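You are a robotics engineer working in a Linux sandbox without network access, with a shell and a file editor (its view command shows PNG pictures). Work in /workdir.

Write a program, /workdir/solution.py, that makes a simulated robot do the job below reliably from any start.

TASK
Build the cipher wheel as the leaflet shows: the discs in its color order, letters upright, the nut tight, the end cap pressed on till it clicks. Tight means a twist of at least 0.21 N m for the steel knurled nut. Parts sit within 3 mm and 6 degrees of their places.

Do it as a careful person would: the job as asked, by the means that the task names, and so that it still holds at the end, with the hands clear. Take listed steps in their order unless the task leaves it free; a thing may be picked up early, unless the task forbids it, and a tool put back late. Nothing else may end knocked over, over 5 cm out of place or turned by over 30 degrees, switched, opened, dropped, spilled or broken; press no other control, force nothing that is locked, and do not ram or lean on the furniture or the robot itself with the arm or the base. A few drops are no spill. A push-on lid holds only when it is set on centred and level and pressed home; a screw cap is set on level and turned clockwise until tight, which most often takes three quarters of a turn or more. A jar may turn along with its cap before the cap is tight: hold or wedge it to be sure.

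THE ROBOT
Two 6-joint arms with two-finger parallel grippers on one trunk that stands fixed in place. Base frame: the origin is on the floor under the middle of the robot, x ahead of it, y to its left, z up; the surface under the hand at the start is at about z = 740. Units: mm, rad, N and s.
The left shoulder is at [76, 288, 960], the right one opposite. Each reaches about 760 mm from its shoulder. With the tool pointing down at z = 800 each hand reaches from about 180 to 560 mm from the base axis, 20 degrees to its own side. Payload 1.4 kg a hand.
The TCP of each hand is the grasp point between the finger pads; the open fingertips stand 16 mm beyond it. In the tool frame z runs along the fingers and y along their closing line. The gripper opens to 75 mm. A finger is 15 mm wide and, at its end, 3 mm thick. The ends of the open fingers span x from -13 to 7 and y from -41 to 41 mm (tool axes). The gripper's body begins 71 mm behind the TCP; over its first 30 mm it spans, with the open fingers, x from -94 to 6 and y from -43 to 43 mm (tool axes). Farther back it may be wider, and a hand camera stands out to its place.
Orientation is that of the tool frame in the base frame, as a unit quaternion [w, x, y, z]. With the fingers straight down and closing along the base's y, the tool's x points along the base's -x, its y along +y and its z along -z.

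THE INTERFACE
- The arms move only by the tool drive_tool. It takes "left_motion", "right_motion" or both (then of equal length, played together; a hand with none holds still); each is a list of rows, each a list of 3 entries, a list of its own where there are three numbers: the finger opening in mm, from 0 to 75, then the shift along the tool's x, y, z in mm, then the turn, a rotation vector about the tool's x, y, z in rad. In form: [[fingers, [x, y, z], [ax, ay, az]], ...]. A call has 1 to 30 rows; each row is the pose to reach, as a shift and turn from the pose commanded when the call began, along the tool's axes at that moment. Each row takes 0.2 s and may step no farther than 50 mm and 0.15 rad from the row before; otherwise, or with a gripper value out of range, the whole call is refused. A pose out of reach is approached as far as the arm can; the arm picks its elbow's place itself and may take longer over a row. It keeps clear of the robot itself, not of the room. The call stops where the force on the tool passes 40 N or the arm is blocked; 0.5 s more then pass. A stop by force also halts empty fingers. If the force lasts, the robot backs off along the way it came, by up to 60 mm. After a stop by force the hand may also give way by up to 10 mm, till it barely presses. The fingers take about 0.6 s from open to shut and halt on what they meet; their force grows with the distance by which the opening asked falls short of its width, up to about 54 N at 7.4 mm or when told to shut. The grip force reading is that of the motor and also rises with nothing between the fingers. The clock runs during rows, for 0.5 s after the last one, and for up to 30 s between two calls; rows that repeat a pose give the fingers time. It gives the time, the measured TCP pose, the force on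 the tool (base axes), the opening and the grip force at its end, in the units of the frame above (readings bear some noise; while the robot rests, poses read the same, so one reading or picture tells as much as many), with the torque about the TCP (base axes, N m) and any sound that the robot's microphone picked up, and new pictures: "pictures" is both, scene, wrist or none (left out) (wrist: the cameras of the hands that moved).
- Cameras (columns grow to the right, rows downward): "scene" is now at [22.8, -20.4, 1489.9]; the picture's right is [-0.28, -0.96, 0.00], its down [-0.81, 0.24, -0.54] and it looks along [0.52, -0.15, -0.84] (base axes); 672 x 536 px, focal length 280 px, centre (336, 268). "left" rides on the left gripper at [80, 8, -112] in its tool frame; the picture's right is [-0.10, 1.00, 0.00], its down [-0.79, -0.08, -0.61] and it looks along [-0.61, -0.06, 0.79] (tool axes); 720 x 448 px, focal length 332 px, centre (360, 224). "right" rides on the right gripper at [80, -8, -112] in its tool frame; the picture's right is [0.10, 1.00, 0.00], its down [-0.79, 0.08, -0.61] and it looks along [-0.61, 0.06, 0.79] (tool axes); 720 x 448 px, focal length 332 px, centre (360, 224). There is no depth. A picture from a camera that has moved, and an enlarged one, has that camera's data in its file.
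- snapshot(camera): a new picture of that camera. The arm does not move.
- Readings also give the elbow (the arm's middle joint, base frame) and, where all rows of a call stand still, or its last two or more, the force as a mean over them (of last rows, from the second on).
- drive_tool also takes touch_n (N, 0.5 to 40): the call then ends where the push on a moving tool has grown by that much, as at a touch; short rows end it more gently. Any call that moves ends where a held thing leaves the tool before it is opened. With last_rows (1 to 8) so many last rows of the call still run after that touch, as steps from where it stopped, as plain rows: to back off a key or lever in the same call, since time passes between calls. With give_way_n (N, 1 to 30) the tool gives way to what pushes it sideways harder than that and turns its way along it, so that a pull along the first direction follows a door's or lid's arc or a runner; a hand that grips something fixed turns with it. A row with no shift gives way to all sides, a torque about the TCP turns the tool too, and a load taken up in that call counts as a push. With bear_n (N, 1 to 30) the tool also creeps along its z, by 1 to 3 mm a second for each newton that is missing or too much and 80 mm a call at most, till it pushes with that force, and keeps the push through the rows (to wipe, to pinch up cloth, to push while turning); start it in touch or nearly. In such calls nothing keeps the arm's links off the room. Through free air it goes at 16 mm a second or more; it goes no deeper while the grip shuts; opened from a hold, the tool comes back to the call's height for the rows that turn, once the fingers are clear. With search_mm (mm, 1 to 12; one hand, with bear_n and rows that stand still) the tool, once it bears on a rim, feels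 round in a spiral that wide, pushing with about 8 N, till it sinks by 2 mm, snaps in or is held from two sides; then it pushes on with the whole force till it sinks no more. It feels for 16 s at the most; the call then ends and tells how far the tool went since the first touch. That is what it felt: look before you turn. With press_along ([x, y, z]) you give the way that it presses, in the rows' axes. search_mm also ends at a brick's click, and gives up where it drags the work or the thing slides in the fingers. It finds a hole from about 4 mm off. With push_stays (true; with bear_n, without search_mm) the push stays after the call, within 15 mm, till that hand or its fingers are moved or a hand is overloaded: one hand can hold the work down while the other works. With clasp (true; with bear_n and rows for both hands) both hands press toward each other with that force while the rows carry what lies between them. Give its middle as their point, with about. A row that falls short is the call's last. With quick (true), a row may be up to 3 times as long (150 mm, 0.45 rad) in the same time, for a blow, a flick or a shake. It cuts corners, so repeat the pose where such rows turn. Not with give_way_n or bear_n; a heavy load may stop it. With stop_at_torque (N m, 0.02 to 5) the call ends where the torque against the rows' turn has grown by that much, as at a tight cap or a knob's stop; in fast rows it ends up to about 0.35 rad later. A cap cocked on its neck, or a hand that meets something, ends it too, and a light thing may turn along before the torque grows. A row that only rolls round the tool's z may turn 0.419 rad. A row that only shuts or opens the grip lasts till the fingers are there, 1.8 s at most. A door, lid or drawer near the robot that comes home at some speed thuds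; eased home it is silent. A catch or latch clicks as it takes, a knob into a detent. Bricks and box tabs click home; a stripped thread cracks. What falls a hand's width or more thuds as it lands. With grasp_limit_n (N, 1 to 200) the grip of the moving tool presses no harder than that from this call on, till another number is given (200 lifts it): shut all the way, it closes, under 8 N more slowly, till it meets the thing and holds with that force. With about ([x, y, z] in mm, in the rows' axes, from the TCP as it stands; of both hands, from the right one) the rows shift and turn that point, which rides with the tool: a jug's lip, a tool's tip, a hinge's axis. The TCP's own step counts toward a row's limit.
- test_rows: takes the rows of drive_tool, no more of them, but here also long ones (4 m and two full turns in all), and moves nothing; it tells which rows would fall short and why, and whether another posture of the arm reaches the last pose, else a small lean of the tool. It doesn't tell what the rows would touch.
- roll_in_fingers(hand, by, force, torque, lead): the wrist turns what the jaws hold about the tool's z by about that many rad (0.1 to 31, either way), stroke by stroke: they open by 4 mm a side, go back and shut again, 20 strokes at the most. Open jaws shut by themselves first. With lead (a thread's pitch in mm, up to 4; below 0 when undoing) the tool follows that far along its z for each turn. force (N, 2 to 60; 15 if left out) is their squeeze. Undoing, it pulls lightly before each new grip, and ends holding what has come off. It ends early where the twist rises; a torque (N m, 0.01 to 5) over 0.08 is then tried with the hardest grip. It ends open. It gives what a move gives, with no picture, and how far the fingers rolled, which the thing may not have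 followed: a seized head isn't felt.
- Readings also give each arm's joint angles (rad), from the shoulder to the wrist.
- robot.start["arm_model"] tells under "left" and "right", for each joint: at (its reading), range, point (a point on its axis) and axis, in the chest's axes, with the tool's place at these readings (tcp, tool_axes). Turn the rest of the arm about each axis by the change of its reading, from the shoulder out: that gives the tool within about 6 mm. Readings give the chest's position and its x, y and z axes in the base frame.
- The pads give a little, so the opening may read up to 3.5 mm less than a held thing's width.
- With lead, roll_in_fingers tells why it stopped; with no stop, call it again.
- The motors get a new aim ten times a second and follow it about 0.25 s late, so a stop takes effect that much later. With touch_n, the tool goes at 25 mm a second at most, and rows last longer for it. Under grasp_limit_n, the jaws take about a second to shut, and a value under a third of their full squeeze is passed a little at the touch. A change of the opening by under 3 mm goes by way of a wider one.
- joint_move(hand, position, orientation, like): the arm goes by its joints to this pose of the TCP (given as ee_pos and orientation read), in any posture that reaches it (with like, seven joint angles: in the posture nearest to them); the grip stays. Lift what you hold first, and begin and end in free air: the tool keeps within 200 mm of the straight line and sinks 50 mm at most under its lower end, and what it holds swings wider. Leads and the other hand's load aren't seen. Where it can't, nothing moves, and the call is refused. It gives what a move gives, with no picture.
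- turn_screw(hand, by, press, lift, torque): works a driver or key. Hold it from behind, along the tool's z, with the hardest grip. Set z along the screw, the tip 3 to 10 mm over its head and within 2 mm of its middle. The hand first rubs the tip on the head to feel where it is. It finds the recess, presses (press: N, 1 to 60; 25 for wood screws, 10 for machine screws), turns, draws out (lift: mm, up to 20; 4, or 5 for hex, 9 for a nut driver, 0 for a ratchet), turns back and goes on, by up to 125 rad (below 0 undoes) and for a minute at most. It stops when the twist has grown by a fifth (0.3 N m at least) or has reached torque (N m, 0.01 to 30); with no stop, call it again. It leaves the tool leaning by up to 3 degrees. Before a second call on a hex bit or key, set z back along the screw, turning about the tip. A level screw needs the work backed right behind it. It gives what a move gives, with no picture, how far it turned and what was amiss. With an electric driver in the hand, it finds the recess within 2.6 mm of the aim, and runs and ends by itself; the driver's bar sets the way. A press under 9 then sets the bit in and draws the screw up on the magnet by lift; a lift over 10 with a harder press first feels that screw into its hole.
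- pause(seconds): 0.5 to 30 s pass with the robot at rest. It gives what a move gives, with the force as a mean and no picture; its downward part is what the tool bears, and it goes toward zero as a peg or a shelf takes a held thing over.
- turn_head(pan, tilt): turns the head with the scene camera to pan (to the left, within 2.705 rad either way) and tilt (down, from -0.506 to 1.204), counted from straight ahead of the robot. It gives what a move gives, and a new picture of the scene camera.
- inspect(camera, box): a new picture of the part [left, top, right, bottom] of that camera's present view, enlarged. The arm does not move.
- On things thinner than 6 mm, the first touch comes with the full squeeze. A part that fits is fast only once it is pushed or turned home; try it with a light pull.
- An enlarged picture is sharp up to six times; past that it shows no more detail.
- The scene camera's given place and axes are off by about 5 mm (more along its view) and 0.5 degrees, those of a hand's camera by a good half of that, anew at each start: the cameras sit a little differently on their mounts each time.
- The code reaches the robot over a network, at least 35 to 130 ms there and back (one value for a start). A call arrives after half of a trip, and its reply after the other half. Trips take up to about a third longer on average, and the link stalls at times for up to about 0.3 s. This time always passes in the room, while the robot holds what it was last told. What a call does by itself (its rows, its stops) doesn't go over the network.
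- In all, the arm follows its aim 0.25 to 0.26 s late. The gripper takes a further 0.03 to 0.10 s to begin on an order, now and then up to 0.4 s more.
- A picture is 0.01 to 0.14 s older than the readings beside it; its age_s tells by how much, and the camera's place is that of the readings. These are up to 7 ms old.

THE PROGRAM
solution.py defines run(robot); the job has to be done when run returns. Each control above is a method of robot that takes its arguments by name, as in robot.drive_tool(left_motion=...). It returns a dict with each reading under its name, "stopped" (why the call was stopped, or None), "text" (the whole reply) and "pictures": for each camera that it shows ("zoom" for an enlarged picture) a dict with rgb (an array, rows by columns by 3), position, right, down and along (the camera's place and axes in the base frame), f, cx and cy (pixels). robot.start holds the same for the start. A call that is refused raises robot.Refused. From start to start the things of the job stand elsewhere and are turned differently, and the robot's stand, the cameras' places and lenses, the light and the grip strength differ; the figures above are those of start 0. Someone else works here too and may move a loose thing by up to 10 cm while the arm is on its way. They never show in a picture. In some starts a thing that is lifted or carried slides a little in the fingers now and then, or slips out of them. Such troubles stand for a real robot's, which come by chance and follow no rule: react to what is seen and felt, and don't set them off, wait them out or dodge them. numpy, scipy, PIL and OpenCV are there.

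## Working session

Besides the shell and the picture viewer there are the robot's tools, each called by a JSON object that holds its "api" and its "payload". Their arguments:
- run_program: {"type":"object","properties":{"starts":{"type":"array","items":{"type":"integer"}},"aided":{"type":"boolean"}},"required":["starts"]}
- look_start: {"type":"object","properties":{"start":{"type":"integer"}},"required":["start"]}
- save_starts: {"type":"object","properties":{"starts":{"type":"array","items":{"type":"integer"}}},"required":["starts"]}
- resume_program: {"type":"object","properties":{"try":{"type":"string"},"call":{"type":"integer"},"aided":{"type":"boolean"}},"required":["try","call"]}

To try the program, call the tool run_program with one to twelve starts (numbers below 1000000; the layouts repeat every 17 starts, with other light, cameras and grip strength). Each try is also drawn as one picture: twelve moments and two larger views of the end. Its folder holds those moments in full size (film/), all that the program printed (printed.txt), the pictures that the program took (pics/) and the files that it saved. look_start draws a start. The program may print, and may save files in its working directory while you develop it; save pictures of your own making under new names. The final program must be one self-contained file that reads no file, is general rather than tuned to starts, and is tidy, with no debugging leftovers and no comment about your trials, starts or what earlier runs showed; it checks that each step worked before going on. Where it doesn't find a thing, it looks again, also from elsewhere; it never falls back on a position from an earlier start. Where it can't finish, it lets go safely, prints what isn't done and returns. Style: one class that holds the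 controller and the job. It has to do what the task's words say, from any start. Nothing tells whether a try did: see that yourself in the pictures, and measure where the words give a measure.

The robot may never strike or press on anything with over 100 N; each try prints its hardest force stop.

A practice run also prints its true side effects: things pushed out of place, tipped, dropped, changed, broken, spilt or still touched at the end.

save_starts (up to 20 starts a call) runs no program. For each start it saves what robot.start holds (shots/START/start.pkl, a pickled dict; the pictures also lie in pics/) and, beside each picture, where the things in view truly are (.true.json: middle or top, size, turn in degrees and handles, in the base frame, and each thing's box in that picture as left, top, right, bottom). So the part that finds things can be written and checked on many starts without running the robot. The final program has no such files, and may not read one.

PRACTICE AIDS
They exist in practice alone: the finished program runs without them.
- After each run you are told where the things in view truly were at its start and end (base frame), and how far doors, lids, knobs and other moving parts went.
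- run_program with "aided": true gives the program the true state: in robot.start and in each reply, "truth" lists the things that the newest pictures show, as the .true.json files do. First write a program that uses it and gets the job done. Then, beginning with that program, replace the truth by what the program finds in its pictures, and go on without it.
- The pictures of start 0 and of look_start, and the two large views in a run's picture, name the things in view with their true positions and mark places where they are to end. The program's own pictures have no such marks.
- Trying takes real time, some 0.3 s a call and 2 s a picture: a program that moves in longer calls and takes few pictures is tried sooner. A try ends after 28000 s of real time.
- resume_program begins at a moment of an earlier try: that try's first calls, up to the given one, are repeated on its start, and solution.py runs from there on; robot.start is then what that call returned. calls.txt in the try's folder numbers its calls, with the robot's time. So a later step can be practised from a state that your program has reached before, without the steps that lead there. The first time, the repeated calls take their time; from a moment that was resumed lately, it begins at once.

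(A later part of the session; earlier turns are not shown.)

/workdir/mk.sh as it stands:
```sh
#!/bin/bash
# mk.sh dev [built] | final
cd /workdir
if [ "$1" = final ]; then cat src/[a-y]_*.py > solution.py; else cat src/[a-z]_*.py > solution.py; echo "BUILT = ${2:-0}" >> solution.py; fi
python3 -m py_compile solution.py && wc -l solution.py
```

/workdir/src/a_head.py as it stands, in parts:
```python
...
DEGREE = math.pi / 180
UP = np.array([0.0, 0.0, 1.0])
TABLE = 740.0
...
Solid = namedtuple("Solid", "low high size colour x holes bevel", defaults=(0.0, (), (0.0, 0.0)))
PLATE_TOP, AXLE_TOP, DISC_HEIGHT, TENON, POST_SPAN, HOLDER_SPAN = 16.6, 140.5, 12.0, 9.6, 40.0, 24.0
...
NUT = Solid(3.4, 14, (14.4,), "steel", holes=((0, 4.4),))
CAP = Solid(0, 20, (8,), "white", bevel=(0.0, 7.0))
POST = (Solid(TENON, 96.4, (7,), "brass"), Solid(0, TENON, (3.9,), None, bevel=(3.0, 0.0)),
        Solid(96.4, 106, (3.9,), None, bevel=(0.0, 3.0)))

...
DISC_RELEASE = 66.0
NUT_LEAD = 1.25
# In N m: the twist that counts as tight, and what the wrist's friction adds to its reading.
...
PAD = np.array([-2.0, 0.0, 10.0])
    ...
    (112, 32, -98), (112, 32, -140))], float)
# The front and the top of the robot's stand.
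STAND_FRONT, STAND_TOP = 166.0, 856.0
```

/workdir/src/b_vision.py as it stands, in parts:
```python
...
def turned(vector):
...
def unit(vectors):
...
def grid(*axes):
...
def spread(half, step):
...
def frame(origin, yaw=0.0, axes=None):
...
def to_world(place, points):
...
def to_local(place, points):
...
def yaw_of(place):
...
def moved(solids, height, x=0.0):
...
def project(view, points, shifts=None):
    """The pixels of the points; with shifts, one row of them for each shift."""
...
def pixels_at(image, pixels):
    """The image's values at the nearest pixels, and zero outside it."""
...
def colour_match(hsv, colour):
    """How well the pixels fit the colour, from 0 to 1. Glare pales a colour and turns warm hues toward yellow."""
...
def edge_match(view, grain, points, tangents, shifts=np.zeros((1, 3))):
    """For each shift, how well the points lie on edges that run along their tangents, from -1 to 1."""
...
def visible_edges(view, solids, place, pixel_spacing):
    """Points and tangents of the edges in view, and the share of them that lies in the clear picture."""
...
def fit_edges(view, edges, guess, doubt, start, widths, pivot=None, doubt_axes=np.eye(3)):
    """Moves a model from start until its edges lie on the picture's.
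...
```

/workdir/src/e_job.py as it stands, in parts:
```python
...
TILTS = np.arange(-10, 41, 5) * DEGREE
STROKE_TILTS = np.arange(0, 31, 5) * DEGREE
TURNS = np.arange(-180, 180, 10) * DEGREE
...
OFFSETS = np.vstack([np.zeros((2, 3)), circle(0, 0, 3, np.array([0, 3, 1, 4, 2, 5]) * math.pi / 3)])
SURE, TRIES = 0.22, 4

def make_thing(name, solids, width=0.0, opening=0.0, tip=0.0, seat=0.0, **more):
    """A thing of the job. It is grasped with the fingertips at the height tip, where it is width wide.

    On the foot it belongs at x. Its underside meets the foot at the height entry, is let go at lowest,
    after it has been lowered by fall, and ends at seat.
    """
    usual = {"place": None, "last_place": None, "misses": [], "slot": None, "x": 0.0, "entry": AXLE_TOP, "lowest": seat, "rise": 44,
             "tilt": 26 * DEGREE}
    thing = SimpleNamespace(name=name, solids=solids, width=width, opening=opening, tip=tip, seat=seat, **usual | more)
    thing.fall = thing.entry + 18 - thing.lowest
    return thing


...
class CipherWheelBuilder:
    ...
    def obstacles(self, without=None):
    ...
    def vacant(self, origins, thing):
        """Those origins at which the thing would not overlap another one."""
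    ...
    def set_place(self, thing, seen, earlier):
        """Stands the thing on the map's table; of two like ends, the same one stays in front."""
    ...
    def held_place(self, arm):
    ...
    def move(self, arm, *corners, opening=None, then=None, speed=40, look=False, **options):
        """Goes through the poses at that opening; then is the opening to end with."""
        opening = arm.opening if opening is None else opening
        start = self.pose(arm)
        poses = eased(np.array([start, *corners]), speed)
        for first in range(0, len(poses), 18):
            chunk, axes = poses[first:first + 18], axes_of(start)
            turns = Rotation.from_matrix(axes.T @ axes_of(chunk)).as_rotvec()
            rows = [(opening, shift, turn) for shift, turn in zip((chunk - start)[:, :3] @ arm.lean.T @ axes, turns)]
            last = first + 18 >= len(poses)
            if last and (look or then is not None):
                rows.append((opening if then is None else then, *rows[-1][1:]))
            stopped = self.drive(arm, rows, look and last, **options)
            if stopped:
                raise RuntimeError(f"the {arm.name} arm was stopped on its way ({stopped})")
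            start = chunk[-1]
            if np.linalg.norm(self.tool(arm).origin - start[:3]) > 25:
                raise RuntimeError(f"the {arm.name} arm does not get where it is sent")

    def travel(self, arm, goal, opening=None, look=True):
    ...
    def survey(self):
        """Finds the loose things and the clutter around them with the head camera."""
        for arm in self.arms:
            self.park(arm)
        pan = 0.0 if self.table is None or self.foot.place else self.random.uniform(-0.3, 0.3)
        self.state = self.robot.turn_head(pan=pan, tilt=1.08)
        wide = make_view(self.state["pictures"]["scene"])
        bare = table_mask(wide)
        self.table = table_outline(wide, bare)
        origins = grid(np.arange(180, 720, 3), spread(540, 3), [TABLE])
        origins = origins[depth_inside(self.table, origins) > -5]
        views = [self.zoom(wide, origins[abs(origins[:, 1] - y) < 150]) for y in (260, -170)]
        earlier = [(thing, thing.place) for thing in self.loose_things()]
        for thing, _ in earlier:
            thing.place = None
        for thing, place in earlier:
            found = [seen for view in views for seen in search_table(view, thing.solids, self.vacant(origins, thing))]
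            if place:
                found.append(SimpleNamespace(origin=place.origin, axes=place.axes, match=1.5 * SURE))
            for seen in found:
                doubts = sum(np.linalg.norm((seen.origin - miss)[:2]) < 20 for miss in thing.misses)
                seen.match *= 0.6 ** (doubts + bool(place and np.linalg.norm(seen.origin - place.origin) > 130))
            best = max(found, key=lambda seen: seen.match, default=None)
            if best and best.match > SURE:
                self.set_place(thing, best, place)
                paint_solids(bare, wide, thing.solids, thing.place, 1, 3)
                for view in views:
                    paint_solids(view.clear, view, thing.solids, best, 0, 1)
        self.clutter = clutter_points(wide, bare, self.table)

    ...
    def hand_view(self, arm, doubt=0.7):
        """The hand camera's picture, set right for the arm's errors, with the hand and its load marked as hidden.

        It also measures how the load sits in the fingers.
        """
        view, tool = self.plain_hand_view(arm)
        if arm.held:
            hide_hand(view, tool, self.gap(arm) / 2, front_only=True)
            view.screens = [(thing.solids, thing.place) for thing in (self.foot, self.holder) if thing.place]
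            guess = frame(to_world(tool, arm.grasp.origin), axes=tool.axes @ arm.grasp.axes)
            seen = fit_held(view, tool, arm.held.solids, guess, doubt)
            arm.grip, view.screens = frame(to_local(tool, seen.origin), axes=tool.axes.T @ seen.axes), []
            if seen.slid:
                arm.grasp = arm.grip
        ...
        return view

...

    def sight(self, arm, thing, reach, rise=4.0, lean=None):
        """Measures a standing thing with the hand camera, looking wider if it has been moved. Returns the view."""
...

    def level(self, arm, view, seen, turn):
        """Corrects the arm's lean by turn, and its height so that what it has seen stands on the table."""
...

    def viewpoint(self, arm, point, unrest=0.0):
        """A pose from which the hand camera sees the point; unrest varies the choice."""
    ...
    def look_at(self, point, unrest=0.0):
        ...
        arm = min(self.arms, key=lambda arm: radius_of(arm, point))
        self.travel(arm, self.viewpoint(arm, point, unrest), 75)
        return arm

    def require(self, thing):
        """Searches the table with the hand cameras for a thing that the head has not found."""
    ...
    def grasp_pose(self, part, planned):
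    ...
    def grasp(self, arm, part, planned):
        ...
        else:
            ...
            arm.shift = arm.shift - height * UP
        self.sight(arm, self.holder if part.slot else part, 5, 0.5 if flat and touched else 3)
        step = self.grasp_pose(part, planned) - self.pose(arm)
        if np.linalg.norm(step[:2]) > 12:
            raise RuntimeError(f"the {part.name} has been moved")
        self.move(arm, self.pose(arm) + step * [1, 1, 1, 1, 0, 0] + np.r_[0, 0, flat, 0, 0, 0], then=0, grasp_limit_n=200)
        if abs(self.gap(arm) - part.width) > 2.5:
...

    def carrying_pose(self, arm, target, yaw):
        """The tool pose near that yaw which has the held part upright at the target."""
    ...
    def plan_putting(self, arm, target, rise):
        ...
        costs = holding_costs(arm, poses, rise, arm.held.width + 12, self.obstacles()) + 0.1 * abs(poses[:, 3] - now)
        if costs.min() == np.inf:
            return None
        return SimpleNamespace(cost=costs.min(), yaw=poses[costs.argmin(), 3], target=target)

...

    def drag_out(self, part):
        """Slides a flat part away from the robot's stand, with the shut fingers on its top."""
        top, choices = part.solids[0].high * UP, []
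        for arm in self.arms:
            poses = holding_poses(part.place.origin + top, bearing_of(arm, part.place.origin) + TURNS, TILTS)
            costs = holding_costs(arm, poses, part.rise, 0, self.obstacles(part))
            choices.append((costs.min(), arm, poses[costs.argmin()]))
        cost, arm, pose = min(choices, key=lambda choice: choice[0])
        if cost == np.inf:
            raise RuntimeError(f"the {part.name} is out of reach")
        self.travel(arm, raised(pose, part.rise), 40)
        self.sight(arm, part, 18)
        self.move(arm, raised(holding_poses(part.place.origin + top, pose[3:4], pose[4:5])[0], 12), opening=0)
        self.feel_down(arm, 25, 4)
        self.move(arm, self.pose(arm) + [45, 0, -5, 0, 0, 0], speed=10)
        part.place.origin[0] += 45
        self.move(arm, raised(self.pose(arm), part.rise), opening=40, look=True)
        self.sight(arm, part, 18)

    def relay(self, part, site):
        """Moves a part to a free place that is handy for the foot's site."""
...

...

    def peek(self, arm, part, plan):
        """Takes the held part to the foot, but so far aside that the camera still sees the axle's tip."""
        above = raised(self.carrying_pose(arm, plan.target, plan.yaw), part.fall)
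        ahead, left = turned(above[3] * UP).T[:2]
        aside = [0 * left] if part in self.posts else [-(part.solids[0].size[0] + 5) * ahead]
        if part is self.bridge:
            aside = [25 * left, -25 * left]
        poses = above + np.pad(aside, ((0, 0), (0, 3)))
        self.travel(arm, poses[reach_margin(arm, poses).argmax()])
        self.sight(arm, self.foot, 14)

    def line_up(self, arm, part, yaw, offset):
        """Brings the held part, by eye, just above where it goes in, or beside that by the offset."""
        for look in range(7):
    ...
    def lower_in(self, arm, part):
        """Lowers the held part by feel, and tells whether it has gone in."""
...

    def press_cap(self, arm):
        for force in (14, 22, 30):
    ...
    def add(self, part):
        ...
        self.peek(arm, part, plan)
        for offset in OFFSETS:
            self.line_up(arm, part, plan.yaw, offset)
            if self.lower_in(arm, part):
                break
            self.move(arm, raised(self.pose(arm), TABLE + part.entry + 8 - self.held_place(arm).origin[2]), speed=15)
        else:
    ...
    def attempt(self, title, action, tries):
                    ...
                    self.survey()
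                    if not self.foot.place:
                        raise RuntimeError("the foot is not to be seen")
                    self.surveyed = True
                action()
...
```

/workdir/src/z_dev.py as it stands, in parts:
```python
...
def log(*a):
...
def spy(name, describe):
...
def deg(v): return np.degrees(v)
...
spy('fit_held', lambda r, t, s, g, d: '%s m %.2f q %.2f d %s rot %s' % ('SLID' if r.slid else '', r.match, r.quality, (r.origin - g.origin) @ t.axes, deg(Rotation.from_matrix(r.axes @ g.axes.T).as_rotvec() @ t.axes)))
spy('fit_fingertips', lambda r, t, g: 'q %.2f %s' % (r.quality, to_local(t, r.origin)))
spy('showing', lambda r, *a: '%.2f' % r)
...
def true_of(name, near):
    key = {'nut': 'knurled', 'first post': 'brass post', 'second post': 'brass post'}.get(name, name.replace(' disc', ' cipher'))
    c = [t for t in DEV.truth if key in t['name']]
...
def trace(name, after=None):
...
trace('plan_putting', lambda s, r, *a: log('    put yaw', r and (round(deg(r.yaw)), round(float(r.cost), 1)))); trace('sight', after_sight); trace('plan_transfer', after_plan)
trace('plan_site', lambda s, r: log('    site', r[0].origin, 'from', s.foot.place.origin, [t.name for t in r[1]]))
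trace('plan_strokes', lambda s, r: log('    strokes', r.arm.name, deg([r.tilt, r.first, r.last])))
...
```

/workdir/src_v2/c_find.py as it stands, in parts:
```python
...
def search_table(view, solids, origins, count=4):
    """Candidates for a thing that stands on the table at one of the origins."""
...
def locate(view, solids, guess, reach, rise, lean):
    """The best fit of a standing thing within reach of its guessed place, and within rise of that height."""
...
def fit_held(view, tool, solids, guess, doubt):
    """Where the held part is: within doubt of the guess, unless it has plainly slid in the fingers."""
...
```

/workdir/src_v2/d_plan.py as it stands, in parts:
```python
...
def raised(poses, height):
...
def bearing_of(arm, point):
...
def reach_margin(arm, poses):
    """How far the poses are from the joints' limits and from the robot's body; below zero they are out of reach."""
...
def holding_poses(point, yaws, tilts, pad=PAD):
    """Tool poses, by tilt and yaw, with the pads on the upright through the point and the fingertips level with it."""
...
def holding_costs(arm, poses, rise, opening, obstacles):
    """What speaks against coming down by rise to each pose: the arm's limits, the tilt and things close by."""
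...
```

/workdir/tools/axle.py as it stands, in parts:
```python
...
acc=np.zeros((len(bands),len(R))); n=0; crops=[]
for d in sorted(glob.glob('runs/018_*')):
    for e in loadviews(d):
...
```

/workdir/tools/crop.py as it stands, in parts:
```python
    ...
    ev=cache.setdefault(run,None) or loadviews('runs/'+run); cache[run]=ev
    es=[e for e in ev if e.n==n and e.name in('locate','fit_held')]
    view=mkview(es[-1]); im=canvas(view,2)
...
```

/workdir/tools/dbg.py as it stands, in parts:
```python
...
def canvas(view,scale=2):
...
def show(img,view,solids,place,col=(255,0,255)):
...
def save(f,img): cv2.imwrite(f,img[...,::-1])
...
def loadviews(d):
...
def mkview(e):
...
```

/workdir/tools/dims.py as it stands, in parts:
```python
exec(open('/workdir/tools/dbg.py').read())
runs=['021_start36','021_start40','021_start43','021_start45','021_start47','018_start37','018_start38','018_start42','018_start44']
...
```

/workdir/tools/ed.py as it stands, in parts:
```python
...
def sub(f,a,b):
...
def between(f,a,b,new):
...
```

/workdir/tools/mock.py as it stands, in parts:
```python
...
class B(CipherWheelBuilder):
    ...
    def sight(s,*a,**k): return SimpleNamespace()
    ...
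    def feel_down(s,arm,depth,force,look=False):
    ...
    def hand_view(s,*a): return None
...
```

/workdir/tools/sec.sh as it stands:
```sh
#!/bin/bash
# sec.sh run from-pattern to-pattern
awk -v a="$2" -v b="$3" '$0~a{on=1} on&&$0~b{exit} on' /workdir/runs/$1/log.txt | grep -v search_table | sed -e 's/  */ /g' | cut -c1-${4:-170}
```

View /workdir/view/p1.png

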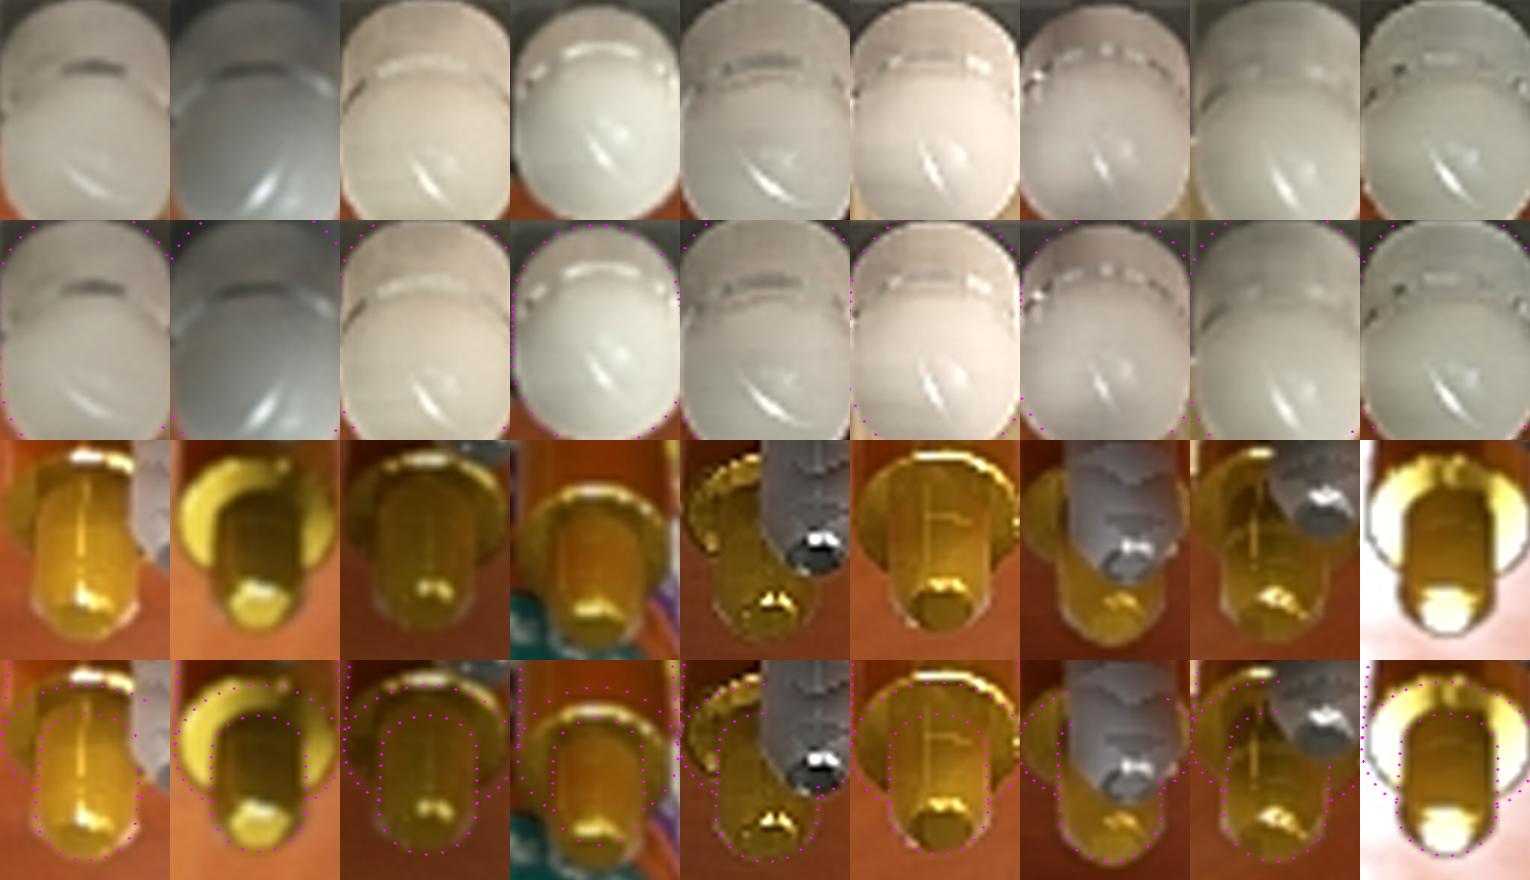

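```bash
cd /workdir && cat tools/ed.py && cp -r src src_v3 && python3 - <<'E'
exec(open('tools/ed.py').read())
sub(A,'''CAP = Solid(0, 20, (8,), "white", bevel=(0.0, 7.0))
POST = (Solid(TENON, 96.4, (7,), "brass"), Solid(0, TENON, (3.9,), None, bevel=(3.0, 0.0)),
        Solid(96.4, 106, (3.9,), None, bevel=(0.0, 3.0)))''','''CAP = Solid(0, 20, (7.7,), "white", bevel=(0.0, 6.8))
POST = (Solid(TENON, 95.6, (6.8,), "brass"), Solid(0, TENON, (3.9,), None, bevel=(3.0, 0.0)),
        Solid(95.6, 106.3, (3.9,), None, bevel=(0.0, 3.0)))''')
open(C,'a').write('''

def fit_held_post(view, tool, guess, doubt):
    """Where a held post is. Its long sides tell little, so each end is first sought by itself."""
    axis = guess.axes[:, 2]
    across = unit(np.cross(tool.axes[:, 1], axis))
    axes, steps = np.c_[across, np.cross(axis, across), axis], spread(14, 0.25)
    points, tangents, _ = visible_edges(view, POST, guess, 1)
    tangents = tangents @ guess.axes.T
    grain, brass = cv2.GaussianBlur(view.grain, (0, 0), 0.8), np.float32(colour_match(view.hsv, "brass"))
    offsets = []
    for height in (POST[0].low, POST[0].high):
        end = (abs(points[:, 2] - height) < 12) & (abs(tangents @ axes[:, 1]) > 0.5)
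        if end.sum() < 6:
            offsets.append(0.0)
            continue
        rim, shifts = to_world(guess, points[end]), steps[:, None] * across
        scores = edge_match(view, grain, rim, tangents[end], shifts)
        if not offsets:
            inner, outer = (pixels_at(brass, project(view, rim + by * axis, shifts)).mean(1) for by in (4, -4))
            scores += 0.5 * (inner - outer)
        scores /= 1 + (steps / 12) ** 2
        offsets.append(steps[scores.argmax()] if scores.max() > 0.25 else 0.0)
    swing = turned(axes[:, 1] * (offsets[1] - offsets[0]) / (POST[0].high - POST[0].low))
    start = frame(guess.origin + offsets[0] * across, axes=swing @ guess.axes)
    start.origin -= POST[0].low * (start.axes[:, 2] - axis)
    edges = visible_edges(view, POST, start, 1.5)[:2]
    place = fit_edges(view, edges, guess, [doubt, 0.6, 1.5, 0.01, 0.03, 0.01], start, (1.4, 1, 1), to_world(tool, PAD), axes)
    place.slid, place.offsets = False, offsets
    return place
''')
E
cat > tools/postfit.py <<'E'
exec(open('/workdir/tools/dbg.py').read())
ims=[];errs=[]
for d in sorted(glob.glob('runs/021_*')+glob.glob('runs/018_*')):
    ev=loadviews(d); grasp=None; count=0
    for i,e in enumerate(ev):
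        if e.name!='fit_held' or len(e.args[1])!=3: continue
        tool,_,guess,doubt=e.args; v=mkview(e)
        first=doubt>1
        if first: g=guess; count=0
        else: g=frame(to_world(tool,grasp.origin),axes=tool.axes@grasp.axes); count+=1
        if count>3 and e.n!=166: continue
        r=fit_held_post(v,tool,g,doubt)
        if first: grasp=frame(to_local(tool,r.origin),axes=tool.axes.T@r.axes)
        txt=''
        f=ev[i+1] if i+1<len(ev) else None
        if f and f.n==e.n and f.name=='locate' and f.args[0][0].colour=='green':
            ft=[t for t in e.truth if 'foot' in t['name']]; ps=[t for t in e.truth if 'brass post' in t['name']]
            if ft and ps:
                out=[]
                for q in (e.result,r):
                    ahead=-tool.axes[:,0]*[1,1,0]; ahead=unit(ahead)
                    lev=turned(np.cross(f.result.axes[:,2],UP))
                    est=lev@(to_world(q,[0,0,53.2])-f.result.origin)
                    tr=min((np.subtract(p['centre'],ft[0]['centre'])+[0,0,70.3] for p in ps),key=lambda t:np.linalg.norm(t-est))
                    x=est-tr; out.append([x@ahead,x@np.cross(UP,ahead),x[2]])
                errs.append(out); txt='old %s new %s'%(np.round(out[0],1),np.round(out[1],1))
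        if count in(0,2) or e.n==166:
            if '-v' in sys.argv: print(d[-11:],e.n,r.offsets,'%.2f'%r.quality,txt)
            im=canvas(v,2); show(im,v,POST,r,(0,255,255)); c=int(project(v,to_world(r,[[0,0,50]]))[0,0]*2); y=int(project(v,to_world(r,[[0,0,60]]))[0,1]*2)
            im=np.ascontiguousarray(im[max(y-190,0):max(y-190,0)+380,c-42:c+42]); cv2.putText(im,d[-2:]+':%d'%e.n,(2,14),0,.5,(255,255,0),1); ims.append(im)
errs=np.array(errs); print('old',errs[:,0].mean(0),errs[:,0].std(0),'new',errs[:,1].mean(0),errs[:,1].std(0))
while len(ims)%19: ims.append(ims[0]*0)
save('view/p1.png',np.vstack([np.hstack(ims[i:i+19]) for i in range(0,len(ims),19)]))
E
python3 tools/postfit.py -v | sed 's/np.float64//g'
```

```text
A,B,C,D,E,Z=['/workdir/src/'+f for f in ('a_head.py','b_vision.py','c_find.py','d_plan.py','e_job.py','z_dev.py')]
def sub(f,a,b):
    s=open(f).read(); assert s.count(a)==1,(f,s.count(a),a); open(f,'w').write(s.replace(a,b))
def between(f,a,b,new):
    s=open(f).read(); i=s.index(a); j=s.index(b,i+1); open(f,'w').write(s[:i]+new+s[j:])
018_start37 130 [(0.25), (-0.75)] 0.64 
018_start37 132 [0.0, (-0.5)] 0.72 old [ 1.9 -0.7 -3.3] new [ 0.4 -0.6 -1.3]
018_start37 143 [(0.0), (-1.75)] 0.70 
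018_start37 145 [(-0.25), (-0.5)] 0.79 old [ 1.9 -1.2 -2.1] new [ 1.4 -1.1 -1.2]
018_start38 125 [(0.25), (2.5)] 0.69 
018_start38 127 [0.0, (0.0)] 0.59 old [ 1.   0.5 -1.9] new [ 0.1  0.5 -0.1]
018_start38 135 [(-0.75), (-2.0)] 0.67 
018_start38 137 [(-0.25), (-0.75)] 0.77 old [ 2.  -0.  -2.2] new [ 1.   0.1 -0.7]
018_start42 131 [(0.0), (-0.75)] 0.56 
018_start42 133 [0.0, 0.0] 0.59 old [ 1.8  0.5 -2.8] new [ 0.8  0.3 -1.2]
018_start42 142 [(-0.75), (1.0)] 0.60 
018_start42 144 [(0.0), 0.0] 0.73 old [ 0.8 -0.7 -0.5] new [-0.5 -0.8  1. ]
018_start43 171 [(0.25), 0.0] 0.49 
018_start43 173 [0.0, (0.0)] 0.48 old [ 1.2 -1.  -2.4] new [ 0.5 -0.8 -2.6]
018_start43 187 [(1.5), 0.0] 0.33 
018_start43 189 [(-0.75), 0.0] 0.60 old [-2.1  0.1  2.8] new [-2.   0.2  3.1]
018_start44 130 [(0.25), (0.5)] 0.53 
018_start44 132 [0.0, (-0.25)] 0.77 old [ 1.2 -1.2 -1.5] new [ 0.9 -1.4 -0.4]
018_start44 145 [(1.0), (1.25)] 0.51 
018_start44 147 [(-0.5), (-0.5)] 0.75 old [ 1.1  0.1 -0.2] new [-0.1  0.1  1.5]
018_start52 120 [(1.25), (4.0)] 0.58 
018_start52 122 [(0.25), (-0.5)] 0.77 old [ 0.1 -0.1  0.6] new [-0.7 -0.1  2.4]
018_start52 131 [(1.25), (2.5)] 0.57 
018_start52 134 [0.0, (-1.25)] 0.59 old [ 1.2  0.7 -1.5] new [-0.6  0.8 -1.3]
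021_start36 148 [(0.25), (-0.5)] 0.70 
021_start36 150 [0.0, (0.25)] 0.62 old [ 3.1 -0.1 -2.9] new [ 1.7  0.1 -1.2]
021_start36 159 [(1.0), (1.75)] 0.65 
021_start36 161 [(-0.5), (-0.25)] 0.82 old [-0.2  1.  -1.7] new [-1.4  0.9 -0.4]
021_start40 140 [(1.25), 0.0] 0.42 
021_start40 143 [0.0, (0.0)] 0.49 old [ 1.1  0.2 -2.4] new [ 0.2  0.  -2.4]
021_start40 152 [(2.25), 0.0] 0.51 
021_start40 155 [0.0, (-0.5)] 0.39 old [ 1.2 -0.6 -1.8] new [ 1.3 -0.8 -1.2]
021_start43 113 [(0.75), 0.0] 0.48 
021_start43 115 [0.0, (2.75)] 0.50 old [ 1.   0.1 -1.6] new [-0.2  0.2  0.9]
021_start43 129 [(0.5), (0.75)] 0.45 
021_start43 131 [(-0.25), (0.0)] 0.64 old [ 0.9 -0.9 -0.2] new [ 0.4 -0.9  0.1]
021_start45 114 [(1.75), 0.0] 0.44 
021_start45 116 [0.0, (3.25)] 0.68 old [ 3.8 -0.5 -2.1] new [ 0.3 -1.   0.9]
021_start45 166 [(-1.75), (2.75)] 0.77 old [ 5.7  1.2 -0.6] new [0.5 0.7 2.8]
021_start45 203 [(2.0), 0.0] 0.48 
021_start45 205 [(0.0), (3.5)] 0.68 old [-0.7  0.4 -0.4] new [-1.3  0.3  2.1]
021_start47 130 [(0.25), (1.0)] 0.62 
021_start47 132 [0.0, 0.0] 0.61 old [ 1.5  0.1 -2.5] new [-0.3 -0.1 -0.6]
021_start47 143 [(0.0), (2.0)] 0.71 
021_start47 145 [(-0.25), (-0.25)] 0.76 old [ 1.8 -0.7 -1.9] new [-0.7 -0.9  0.3]
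021_start52 107 [(2.0), (4.25)] 0.58 
021_start52 109 [(0.0), (-0.25)] 0.71 old [ 2.5  0.2 -2.7] new [ 1.3  0.3 -1.2]
021_start52 135 [(2.0), (3.75)] 0.68 
021_start52 138 [0.0, (-1.5)] 0.49 old [ 0.7  0.5 -3.6] new [-0.2  0.4 -1.4]
old [ 1.29 -0.08 -1.5 ] [1.45 0.58 1.83] new [ 0.12 -0.13 -0.09] [1.05 0.59 1.72]
```

View /workdir/view/p1.png

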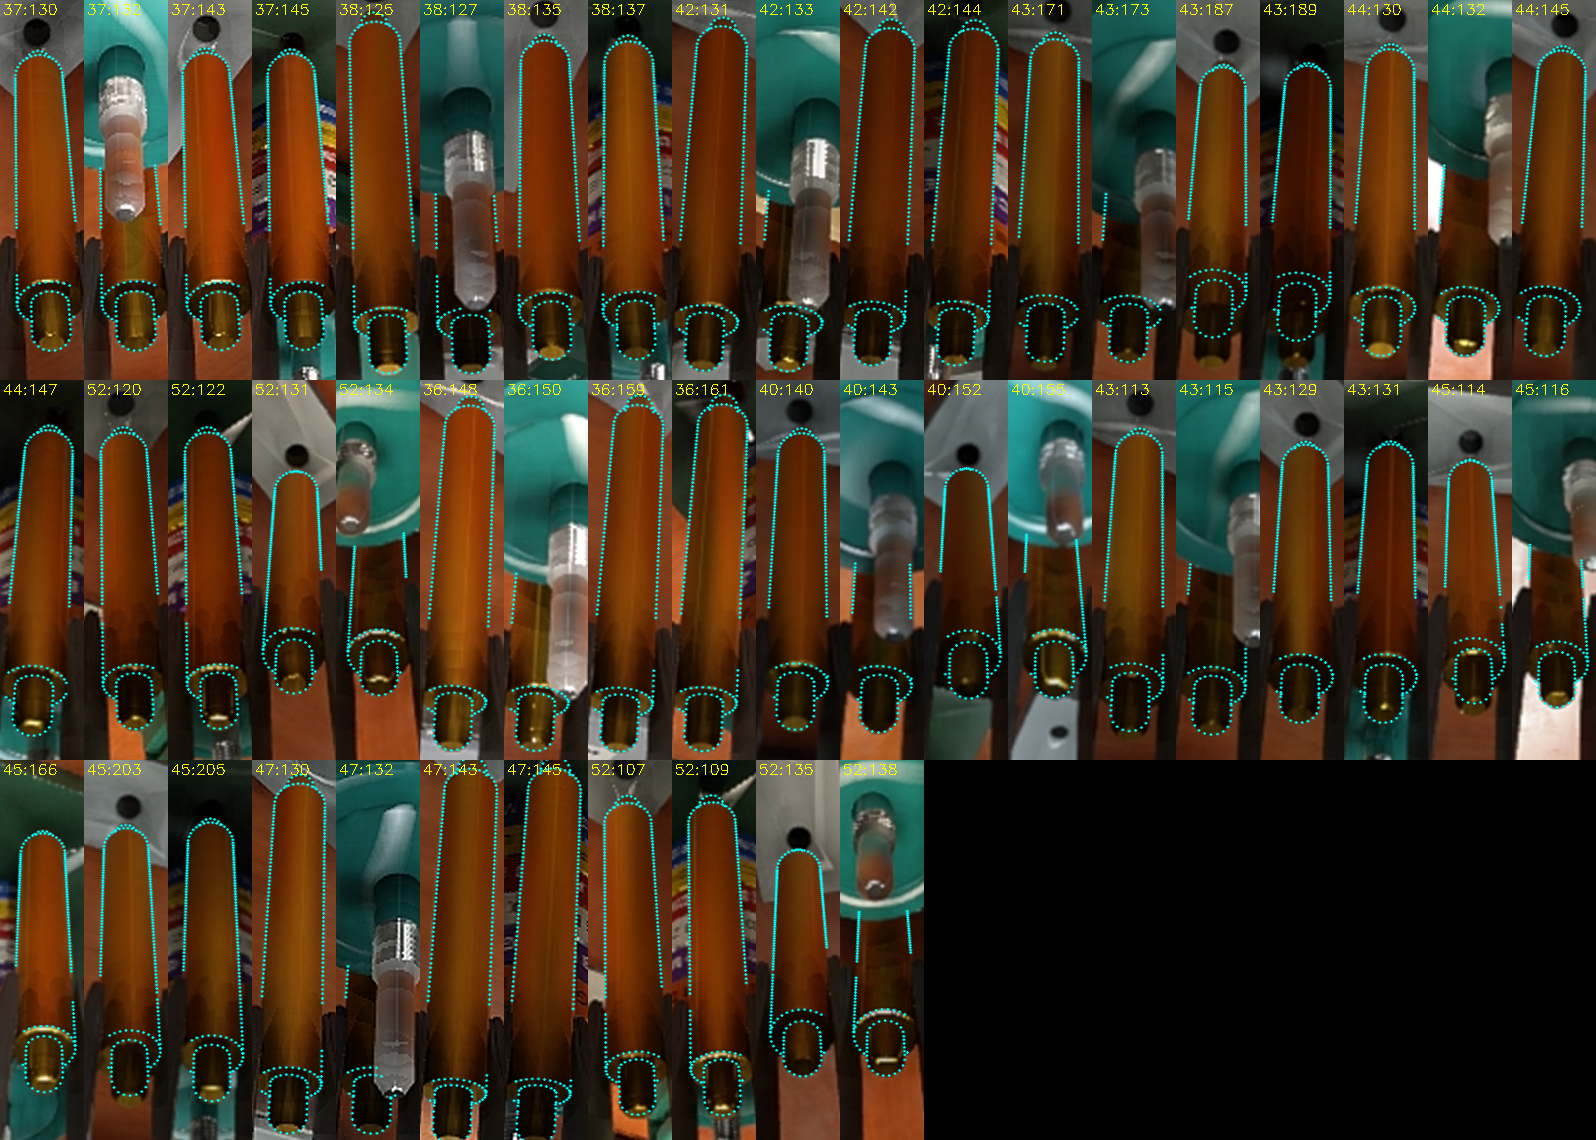

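```bash
cd /workdir && cp src/c_find.py /tmp/c.py; for v in '0.25 1.5 doubt' '0.15 1.5 doubt' '0.15 3 1' '0.15 2 0.7'; do set -- $v; sed -e "s/scores.max() > 0.25/scores.max() > $1/; s/\[doubt, 0.6, 1.5, 0.01/[$3, 0.6, $2, 0.01/" /tmp/c.py > src/c_find.py; echo $v; python3 tools/postfit.py; done; cp /tmp/c.py src/c_find.py
```

```text
0.25 1.5 doubt
old [ 1.29 -0.08 -1.5 ] [1.45 0.58 1.83] new [ 0.12 -0.13 -0.09] [1.05 0.59 1.72]
0.15 1.5 doubt
old [ 1.29 -0.08 -1.5 ] [1.45 0.58 1.83] new [ 0.19 -0.13 -0.22] [1.02 0.59 1.64]
0.15 3 1
old [ 1.29 -0.08 -1.5 ] [1.45 0.58 1.83] new [-0.14 -0.13  0.18] [1.15 0.6  1.74]
0.15 2 0.7
old [ 1.29 -0.08 -1.5 ] [1.45 0.58 1.83] new [ 0.06 -0.14  0.05] [1.26 0.6  1.89]
```

```bash
cd /workdir && python3 - <<'E'
exec(open('tools/ed.py').read())
sub(C,'scores.max() > 0.25','scores.max() > 0.15')
sub(C,'    place.slid, place.offsets = False, offsets\n','    place.slid = np.abs(offsets).max() > 6\n')
sub(E,'''            seen = fit_held(view, tool, arm.held.solids, guess, doubt)
''','''            seen = (fit_held_post if arm.held in self.posts else fit_held)(view, tool, arm.held.solids, guess, doubt)
''')
sub(C,'def fit_held_post(view, tool, guess, doubt):','def fit_held_post(view, tool, solids, guess, doubt):')
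sub(C,'''    points, tangents, _ = visible_edges(view, POST, guess, 1)
''','''    points, tangents, _ = visible_edges(view, solids, guess, 1)
    body = solids[0]
''')
sub(C,'colour_match(view.hsv, "brass"))','colour_match(view.hsv, body.colour))')
sub(C,'for height in (POST[0].low, POST[0].high):','for height in (body.low, body.high):')
sub(C,'(POST[0].high - POST[0].low))','(body.high - body.low))')
sub(C,'start.origin -= POST[0].low *','start.origin -= body.low *')
sub(C,'visible_edges(view, POST, start, 1.5)','visible_edges(view, solids, start, 1.5)')
sub(E,'''            if np.linalg.norm(self.tool(arm).origin - start[:3]) > 25:
''','''            if np.linalg.norm(self.tool(arm).origin - start[:3]) > (55 if arm.held is self.foot else 25):
''')
between(E,'    def sight(self','    def level(','''    def sight(self, arm, thing, reach, lean=None):
        """Measures a standing thing with the hand camera, looking wider if it has been moved. Returns the view."""
        view = self.hand_view(arm)
        lean = lean or (1.5 if thing is self.foot else 0.7) * DEGREE
        seen = locate(view, thing.solids, thing.place, reach, 4, lean)
        if seen.match < PLAIN:
            origins = self.vacant(thing.place.origin + grid(spread(135, 3), spread(135, 3), [0]), thing)
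            for start in search_table(view, thing.solids, origins, 2):
                self.set_place(start, start, thing.place)
                elsewhere = locate(view, thing.solids, start.place, 6, 4, lean)
                if elsewhere.match > max(seen.match, PLAIN):
                    seen = elsewhere
        if seen.match < SURE and not (thing is self.foot and seen.quality > 0.6):
            thing.misses.append(thing.place.origin)
            raise RuntimeError(f"the {thing.name} is not where it was seen")
        self.level(arm, view, seen, turned(np.cross(seen.axes[:, 2], UP)) if thing is self.foot else np.eye(3))
        self.set_place(thing, seen, thing.place)
        thing.misses.clear()
        return view

    def glance(self, arm, thing, rise):
        """Measures a thing once more from close by, unless it is hidden or in deep shade there."""
        view = self.hand_view(arm)
        seen = locate(view, thing.solids, thing.place, 5, rise, 0.7 * DEGREE)
        if seen.match > PLAIN:
            self.level(arm, view, seen, np.eye(3))
            self.set_place(thing, seen, thing.place)

''')
sub(E,'SURE, TRIES = 0.22, 4','# The match at which a thing counts as seen, and as plainly seen.\nSURE, PLAIN = 0.22, 0.33\nTRIES = 5')
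s=open(E).read().replace('1.5 * SURE','PLAIN'); open(E,'w').write(s)
sub(E,'''        self.sight(arm, self.holder if part.slot else part, 5, 0.5 if flat and touched else 3)
        step = self.grasp_pose(part, planned) - self.pose(arm)
        if np.linalg.norm(step[:2]) > 12:
            raise RuntimeError(f"the {part.name} has been moved")
''','''        self.glance(arm, self.holder if part.slot else part, 0.5 if flat and touched else 3)
        step = self.grasp_pose(part, planned) - self.pose(arm)
''')
sub(E,'self.travel(arm, self.viewpoint(arm, point, unrest), 75)\n        return arm','self.travel(arm, self.viewpoint(arm, point, unrest), None if arm.held else 75)\n        return arm')
sub(E,'''                    if not self.foot.place:
                        raise RuntimeError("the foot is not to be seen")
''','''                    if not (self.foot.place or self.calibrated):
                        raise RuntimeError("the foot is not to be seen")
                    self.require(self.foot)
''')
between(E,'    def drag_out(','    def relay(','''    def drag_out(self, part):
        """Slides a flat part away from the robot, with the shut fingers on the far side of its top."""
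        spot, choices = np.array([0.6 * part.solids[0].size[-1], 0, part.solids[0].high]), []
        for arm in self.arms:
            poses = holding_poses(part.place.origin + spot, bearing_of(arm, part.place.origin) + TURNS, DRAG_TILTS)
            costs = holding_costs(arm, poses, part.rise, 0, self.obstacles(part))
            choices.append((costs.min(), arm, poses[costs.argmin()]))
        cost, arm, pose = min(choices, key=lambda choice: choice[0])
        if cost == np.inf:
            raise RuntimeError(f"the {part.name} is out of reach")
        self.travel(arm, raised(pose, part.rise), 40)
        self.sight(arm, part, 18)
        self.move(arm, raised(holding_poses(part.place.origin + spot, pose[3:4], pose[4:5])[0], 12), opening=0)
        self.feel_down(arm, 25, 4)
        self.move(arm, self.pose(arm) + [45, 0, -5, 0, 0, 0], speed=10)
        part.place.origin[0] += 45
        self.move(arm, raised(self.pose(arm), part.rise), opening=40, look=True)
        self.sight(arm, part, 18)

''')
sub(E,'STROKE_TILTS = ','DRAG_TILTS = np.arange(-35, 21, 5) * DEGREE\nSTROKE_TILTS = ')
between(E,'    def peek(','    def line_up(','''    def peek(self, arm, part, plan):
        """Takes the held part to the foot, but so far aside that the camera still sees the axle's tip."""
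        above = raised(self.carrying_pose(arm, plan.target, plan.yaw), part.fall)
        ahead, left = turned(above[3] * UP).T[:2]
        hidden = part.solids[0].size[0] + 9 - HOVER * math.tan(above[4] + CAMERA_SLANT)
        aside = np.outer([1, 0.5, 0], ahead) * max(hidden, 0) * (part not in self.posts)
        if part is self.bridge:
            aside = np.outer([25, -25, 0], left)
        poses = above + np.pad(aside, ((0, 0), (0, 3)))
        self.travel(arm, poses[np.minimum(reach_margin(arm, poses), 3).argmax()])
        self.sight(arm, self.foot, 14)

''')
sub(E,'thing.fall = thing.entry + 18 - thing.lowest','thing.fall = thing.entry + HOVER - thing.lowest')
sub(A,'NUT_LEAD = 1.25','# A part arrives this far above where it goes in.\nHOVER = 18.0\nNUT_LEAD = 1.25')
sub(A,'# The front and the top','# The angle between the fingers and the hand camera\'s line of sight to their ends.\nCAMERA_SLANT = 32 * DEGREE\n# The front and the top')
sub(E,'''    def press_cap(''','''    def depth_error(self, arm, part):
        """With the part resting where it should have gone in, its height is known.

        What the picture gets wrong in that height, it gets wrong along the line of sight. Returns the level share of it.
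        """
        view = self.sight(arm, self.foot, 6, lean=0.3 * DEGREE)
        place = self.held_place(arm).origin
        ray, error = place - view.origin, place[2] - TABLE - part.entry
        return ray * [1, 1, 0] * error / ray[2] * (abs(error) < 7)

    def press_cap(''')
sub(E,'''        for offset in OFFSETS:
            self.line_up(arm, part, plan.yaw, offset)
            if self.lower_in(arm, part):
                break
''','''        error = np.zeros(3)
        for offset in OFFSETS:
            self.line_up(arm, part, plan.yaw, error + offset)
            if self.lower_in(arm, part):
                break
            error = self.depth_error(arm, part)
''')
sub(E,'''        if costs.min() == np.inf:
            return None
        return SimpleNamespace(cost=costs.min(), yaw=''','''        if arm.held in self.posts:
            behind_discs = np.cos(poses[:, 3] - yaw_of(self.foot.place)) * np.sign(arm.held.x) > 0.6
            costs += 2 * behind_discs
        if costs.min() == np.inf:
            return None
        return SimpleNamespace(cost=costs.min(), yaw=''')
sub(Z,"spy('fit_fingertips'","spy('fit_held_post', lambda r, t, s, g, d: '%s q %.2f d %s rot %s' % ('SLID' if r.slid else '', r.quality, (r.origin - g.origin) @ t.axes, deg(Rotation.from_matrix(r.axes @ g.axes.T).as_rotvec() @ t.axes)))\nspy('fit_fingertips'")
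sub(Z,"trace('plan_site'","trace('depth_error', lambda s, r, *a: log('    depth error', r))\ntrace('plan_site'")
E
sed -i "s/e.name in('locate','fit_held')/e.name in('locate','fit_held','fit_held_post')/" tools/loc.py tools/crop.py
./mk.sh dev; cat tools/mock.py | head -80; tools/sec.sh 021_start52 '== add nut' '== tighten' 150 | head -40
```

```text
1634 solution.py
"""Kinematic dry run of the planner on the true layouts."""
exec(open('/workdir/tools/dbg.py').read())
np.set_printoptions(precision=0)
def layout(i):
    out=[];on=False
    for l in open('/workdir/view/layouts.txt'):
        if l.startswith('=='): on=int(l.split()[1])==i;continue
        if on:
            name=l[:l.index('[')].strip();p=l.replace('[','|').replace(']','|').split('|')
            out.append((name,np.array(eval(p[1])),np.array(eval(p[3])),float(p[4].split()[0])))
    return out
class Rob:
    Refused=KeyError
    def __init__(s,i):
        s.start=pickle.load(open(f'/workdir/shots/{i}/start.pkl','rb'));s.s={k:v for k,v in s.start.items() if k!='pictures'};s.s['pictures']={};s.t=0;s.worst=(99,99);s.width=0;s.calls=0;s.pics=0
    def drive_tool(s,pictures,about=(0,0,0),**kw):
        h='left' if 'left_motion' in kw else 'right';rows=kw[h+'_motion'];assert len(rows)<=30
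        p=np.array(s.s[h+'_ee_pos']);R=qm(s.s[h+'_orientation']);arm=[a for a in s.b.arms if a.name==h][0]
        last=(p,R);P=[]
        for g,d,w in rows:
            R2=R@turned(w);p2=p+R@(np.array(d)+about)-R2@about
            roll=abs(np.array(w)[:2]).max()<1e-9
            assert np.linalg.norm(p2-last[0])<=50 and Rotation.from_matrix(last[1].T@R2).magnitude()<=(.419 if roll else .15),(p2-last[0],w)
            last=(p2,R2);P.append(pose_of(arm,frame(p2+arm.shift,axes=arm.lean@R2)))
        P=np.array(P);m=reach_margin(arm,P).min()
        c=clearance(P,s.b.obstacles(),arm.held.width if arm.held else max(g,arm.opening),arm.held.solids if arm.held else (),arm.grip).min() if s.routing else 99
        if m<0 or c<8 and 'post' not in s.step:
            O=s.b.obstacles();args=(arm.held.width if arm.held else max(g,arm.opening),arm.held.solids if arm.held else (),arm.grip)
            k=clearance(P,O,*args).argmin();O=O[np.linalg.norm(O-P[k,:3],axis=1)<260];o=O[np.argmin([clearance(P[k:k+1],q[None],*args)[0] for q in O])]
            s.notes.append('%s m%.0f c%.0f row %d/%d at %s obs %s'%(s.step,m,c,k,len(P),P[k]*[1,1,1,57,57,57],o))
        q=Rotation.from_matrix(R2).as_quat();s.t+=len(rows)*.2+.5;s.calls+=1;s.pics+=pictures!='none'
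        s.s=dict(s.s);s.s.update({h+'_ee_pos':list(p2),h+'_orientation':[q[3],*q[:3]],h+'_finger_gap':max(g,s.width if g==0 else 0),'stopped':None,'heard':'snap','left_moment':[0,0,.4],'right_moment':[0,0,.4]})
        if 'stop_at_torque' in kw and s.b.nut_height<114.2: s.s['stopped']='torque'
        return s.s
class B(CipherWheelBuilder):
    def survey(s):
        for a in s.arms: s.park(a)
        s.table=np.array([[-1,0,min(t[1][0] for t in s.L)-35.]]);C=[]
        posts=[t for t in s.L if t[0]=='brass post']
        d=posts[0][1]-posts[1][1];s.holder.place=frame([*((posts[0][1]+posts[1][1])/2)[:2],TABLE],math.atan2(d[1],d[0]))
        for name,c,size,yaw in s.L:
            th=[t for t in s.loose_things() if t is not s.holder and {'nut':'knurled'}.get(t.name,t.name.replace(' disc',' cipher')) in name]
            pl=frame([c[0],c[1],TABLE],yaw*DEGREE)
            if th: th[0].place=pl
            elif 'post' not in name and 'leaflet' not in name: C.append(to_world(pl,surface_points([Solid(0,size[2],(size[0]/2,size[1]/2),None)])))
        blue=s.discs[0].place.origin
        C.append(np.array([[blue[0]+95+sg*96*(1-z/265),y,TABLE+z] for y in np.arange(-500,-80,12)+min(blue[1],-150) for z in range(0,265,12) for sg in(-1,1)],float))
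        s.clutter=np.vstack(C)
    def sight(s,*a,**k): return SimpleNamespace()
    def measure_errors(s,arm):
        s.travel(arm,s.viewpoint(arm,s.foot.place.origin),75);return np.eye(3),np.zeros(3)
    def go_round(s,*a):
        s.robot.routing=True;super().go_round(*a);s.robot.routing=False
    def grasp(s,arm,part,pl): s.robot.width=part.width;super().grasp(arm,part,pl)
    def feel_down(s,arm,depth,force,look=False):
        if arm.held:
            o=s.held_place(arm).origin;floor=arm.held.seat if s.foot.place and np.linalg.norm((o-s.foot.place.origin)[:2])<45 else 0
            room=o[2]-TABLE-floor
        else: room=s.tip_height(arm)
        super().feel_down(arm,min(depth,room),force,look);return room<depth
    def add(s,part): s.robot.step=part.name;super().add(part)
    def take(s,part,pl):
        last=[]
        def p2(): last.append(pl());return last[-1]
        a=super().take(part,p2);r=last[-1]
        if r: s.out.append('%s:%s%d/%.0f'%(part.name[:3],r.arm.name[0].upper(),round(r.take[4]/DEGREE),r.cost))
        return a
    def hand_view(s,*a): return None
    def plan_site(s):
        r=super().plan_site();s.out.append('site %s->%s'%(s.foot.place.origin[:2],r[0].origin[:2]));return r
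    def plan_strokes(s):
        s.robot.step='turn';r=super().plan_strokes();s.out.append('turn %s%d %d'%(r.arm.name[0],round(r.tilt/DEGREE),np.degrees(r.first-r.last)));return r
def showing(*a): return 1
def shown_colour(*a): return 1
for i in map(int,sys.argv[1:]):
    r=Rob(i);b=B(r);r.b=b;b.L=layout(i);b.out=[];r.notes=[];r.step='ready';r.routing=False;t=time.time()
    b.build()
    print(i,'sim %.0f calls %d pics %d cpu %.0f'%(r.t,r.calls,r.pics,time.time()-t),' '.join(b.out),r.notes,flush=True)
169 448.4 == add nut
169 448.4 plan left cost 0.8 tilt 0 take yaw -80
170 453.0 drive l 11 [251.1 297.8 802.4] gap 50.3 F [0.7, -0.3, -0.4] M [0.01, -0.02, -0.01] 
170 453.0 locate steel m 0.57 q 0.68 d [6.9 5.3 1.2] yaw -0.0 lean [-0.1 -0.2] 0.2s
170 453.0 - grasp left nut
171 454.2 drive l 2 [256.4 303.2 777.9] gap 50.3 F [-1.3, -0.3, 0.4] M [0.01, 0.0, 0.01] 
172 456.2 drive l 7 {'touch_n': 4} [257.1 303.7 756.5] gap 50.3 F [0.7, -0.5, 0.8] M [0.01, 0.01, 0.0] TOUCH row 7 
172 456.2 locate steel m 0.52 q 0.57 d [-0.7 -0.2 -0.3] yaw 0.0 lean [ 0.2 -0.4] 0.2s
173 458.2 drive l 2 [256.2 300.8 759.7] gap 28.4 F [0.0, 0.3, 0.9] M [0.01, -0.01, 0.01] 
174 459.6 drive l 4 [255.9 301.7 787.6] gap 28.4 F [0.1, -0.7, -0.7] M [0.01, 0.01, 0.01] 
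174 459.6 fit_held m 0.45 q 0.57 d [-2.1 -0.2 -0.1] rot [-0.2 1.8 0. ] 0.2s
174 459.6 put yaw (-74, 0.2)
174 459.6 - peek left nut
175 463.5 drive l 11 [321. 168.2 902.8] gap 0.2 F [1.4, -1.2, -0.7] M [-0.03, -0.01, 0.02] stopped in row 8 (left hand): the held thing left the tool;
175 463.5 !! peek the nut has slipped out of the fingers
175 463.5 == back_off
176 464.6 drive l 1 [320.7 168.3 902.6] gap 8.0 F [-0.2, 0.0, -0.1] M [0.05, -0.02, 0.0] 
177 465.8 drive l 3 [321.4 168.8 926.9] gap 8.0 F [-0.6, -0.3, -0.6] M [-0.02, -0.01, -0.01] 
177 465.8 == survey
178 470.4 drive l 18 [171.4 420.4 950.6] gap 8.0 F [1.7, 0.5, 0.5] M [-0.01, 0.03, 0.0] 
179 471.4 drive l 2 [159.5 440.2 950.3] gap 8.0 F [0.0, -1.1, -0.9] M [0.01, 0.0, -0.01] 
182 472.5 == add nut
182 472.5 plan left cost 1.1 tilt 0 take yaw -70
183 482.3 drive l 18 [250.7 295.2 876.1] gap 49.5 F [-0.4, 0.1, 0.7] M [0.04, 0.02, 0.01] 
184 484.1 drive l 4 [261.5 275. 804.9] gap 49.5 F [0.9, 0.0, 0.1] M [-0.01, -0.04, 0.02] 
184 484.1 locate steel m 0.65 q 0.72 d [ 6.6 3.6 -0.5] yaw 0.0 lean [ 0. -0.3] 0.2s
184 484.1 - grasp left nut
185 485.3 drive l 2 [269.5 279.1 777.3] gap 49.5 F [-0.8, -0.9, 0.4] M [0.04, 0.02, 0.03] 
186 487.2 drive l 6 {'touch_n': 4} [269.8 279.2 756.2] gap 49.5 F [0.9, -0.8, 0.3] M [0.02, 0.02, 0.0] TOUCH row 6 
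186 487.2 locate steel m 0.57 q 0.66 d [-0.8 -0.3 -0.4] yaw 0.0 lean [ 0.1 -0.5] 0.2s
187 488.7 drive l 2 [268. 277. 759.] gap 28.7 F [-0.1, 0.5, 0.2] M [-0.04, -0.01, 0.01] 
188 490.1 drive l 4 [268.8 278. 785.1] gap 28.7 F [0.3, -0.3, -0.3] M [0.04, 0.02, 0.01] 
188 490.1 fit_held m 0.50 q 0.60 d [-1.9 0.1 -0.2] rot [-0.3 1.5 0. ] 0.2s
188 490.1 put yaw (-84, 0.3)
188 490.1 - peek left nut
189 494.4 drive l 10 [347.6 122.5 919. ] gap 28.7 F [-1.6, 0.5, -0.7] M [0.02, 0.01, 0.0] 
189 494.4 fit_held m 0.53 q 0.68 d [ 0.1 -0. 0.1] rot [-0. 0.2 0. ] 0.2s
189 494.4 locate green m 0.43 q 0.76 d [3.5 1.3 1.1] yaw 0.1 lean [-0.2 0.5] 0.6s
189 494.4 OVER est [ -7. 15.8 159.3] true [ -7. 22. 160.] tilt 1 ERR [-0. -6.3 -0.7]
189 494.4 - line_up left nut
```

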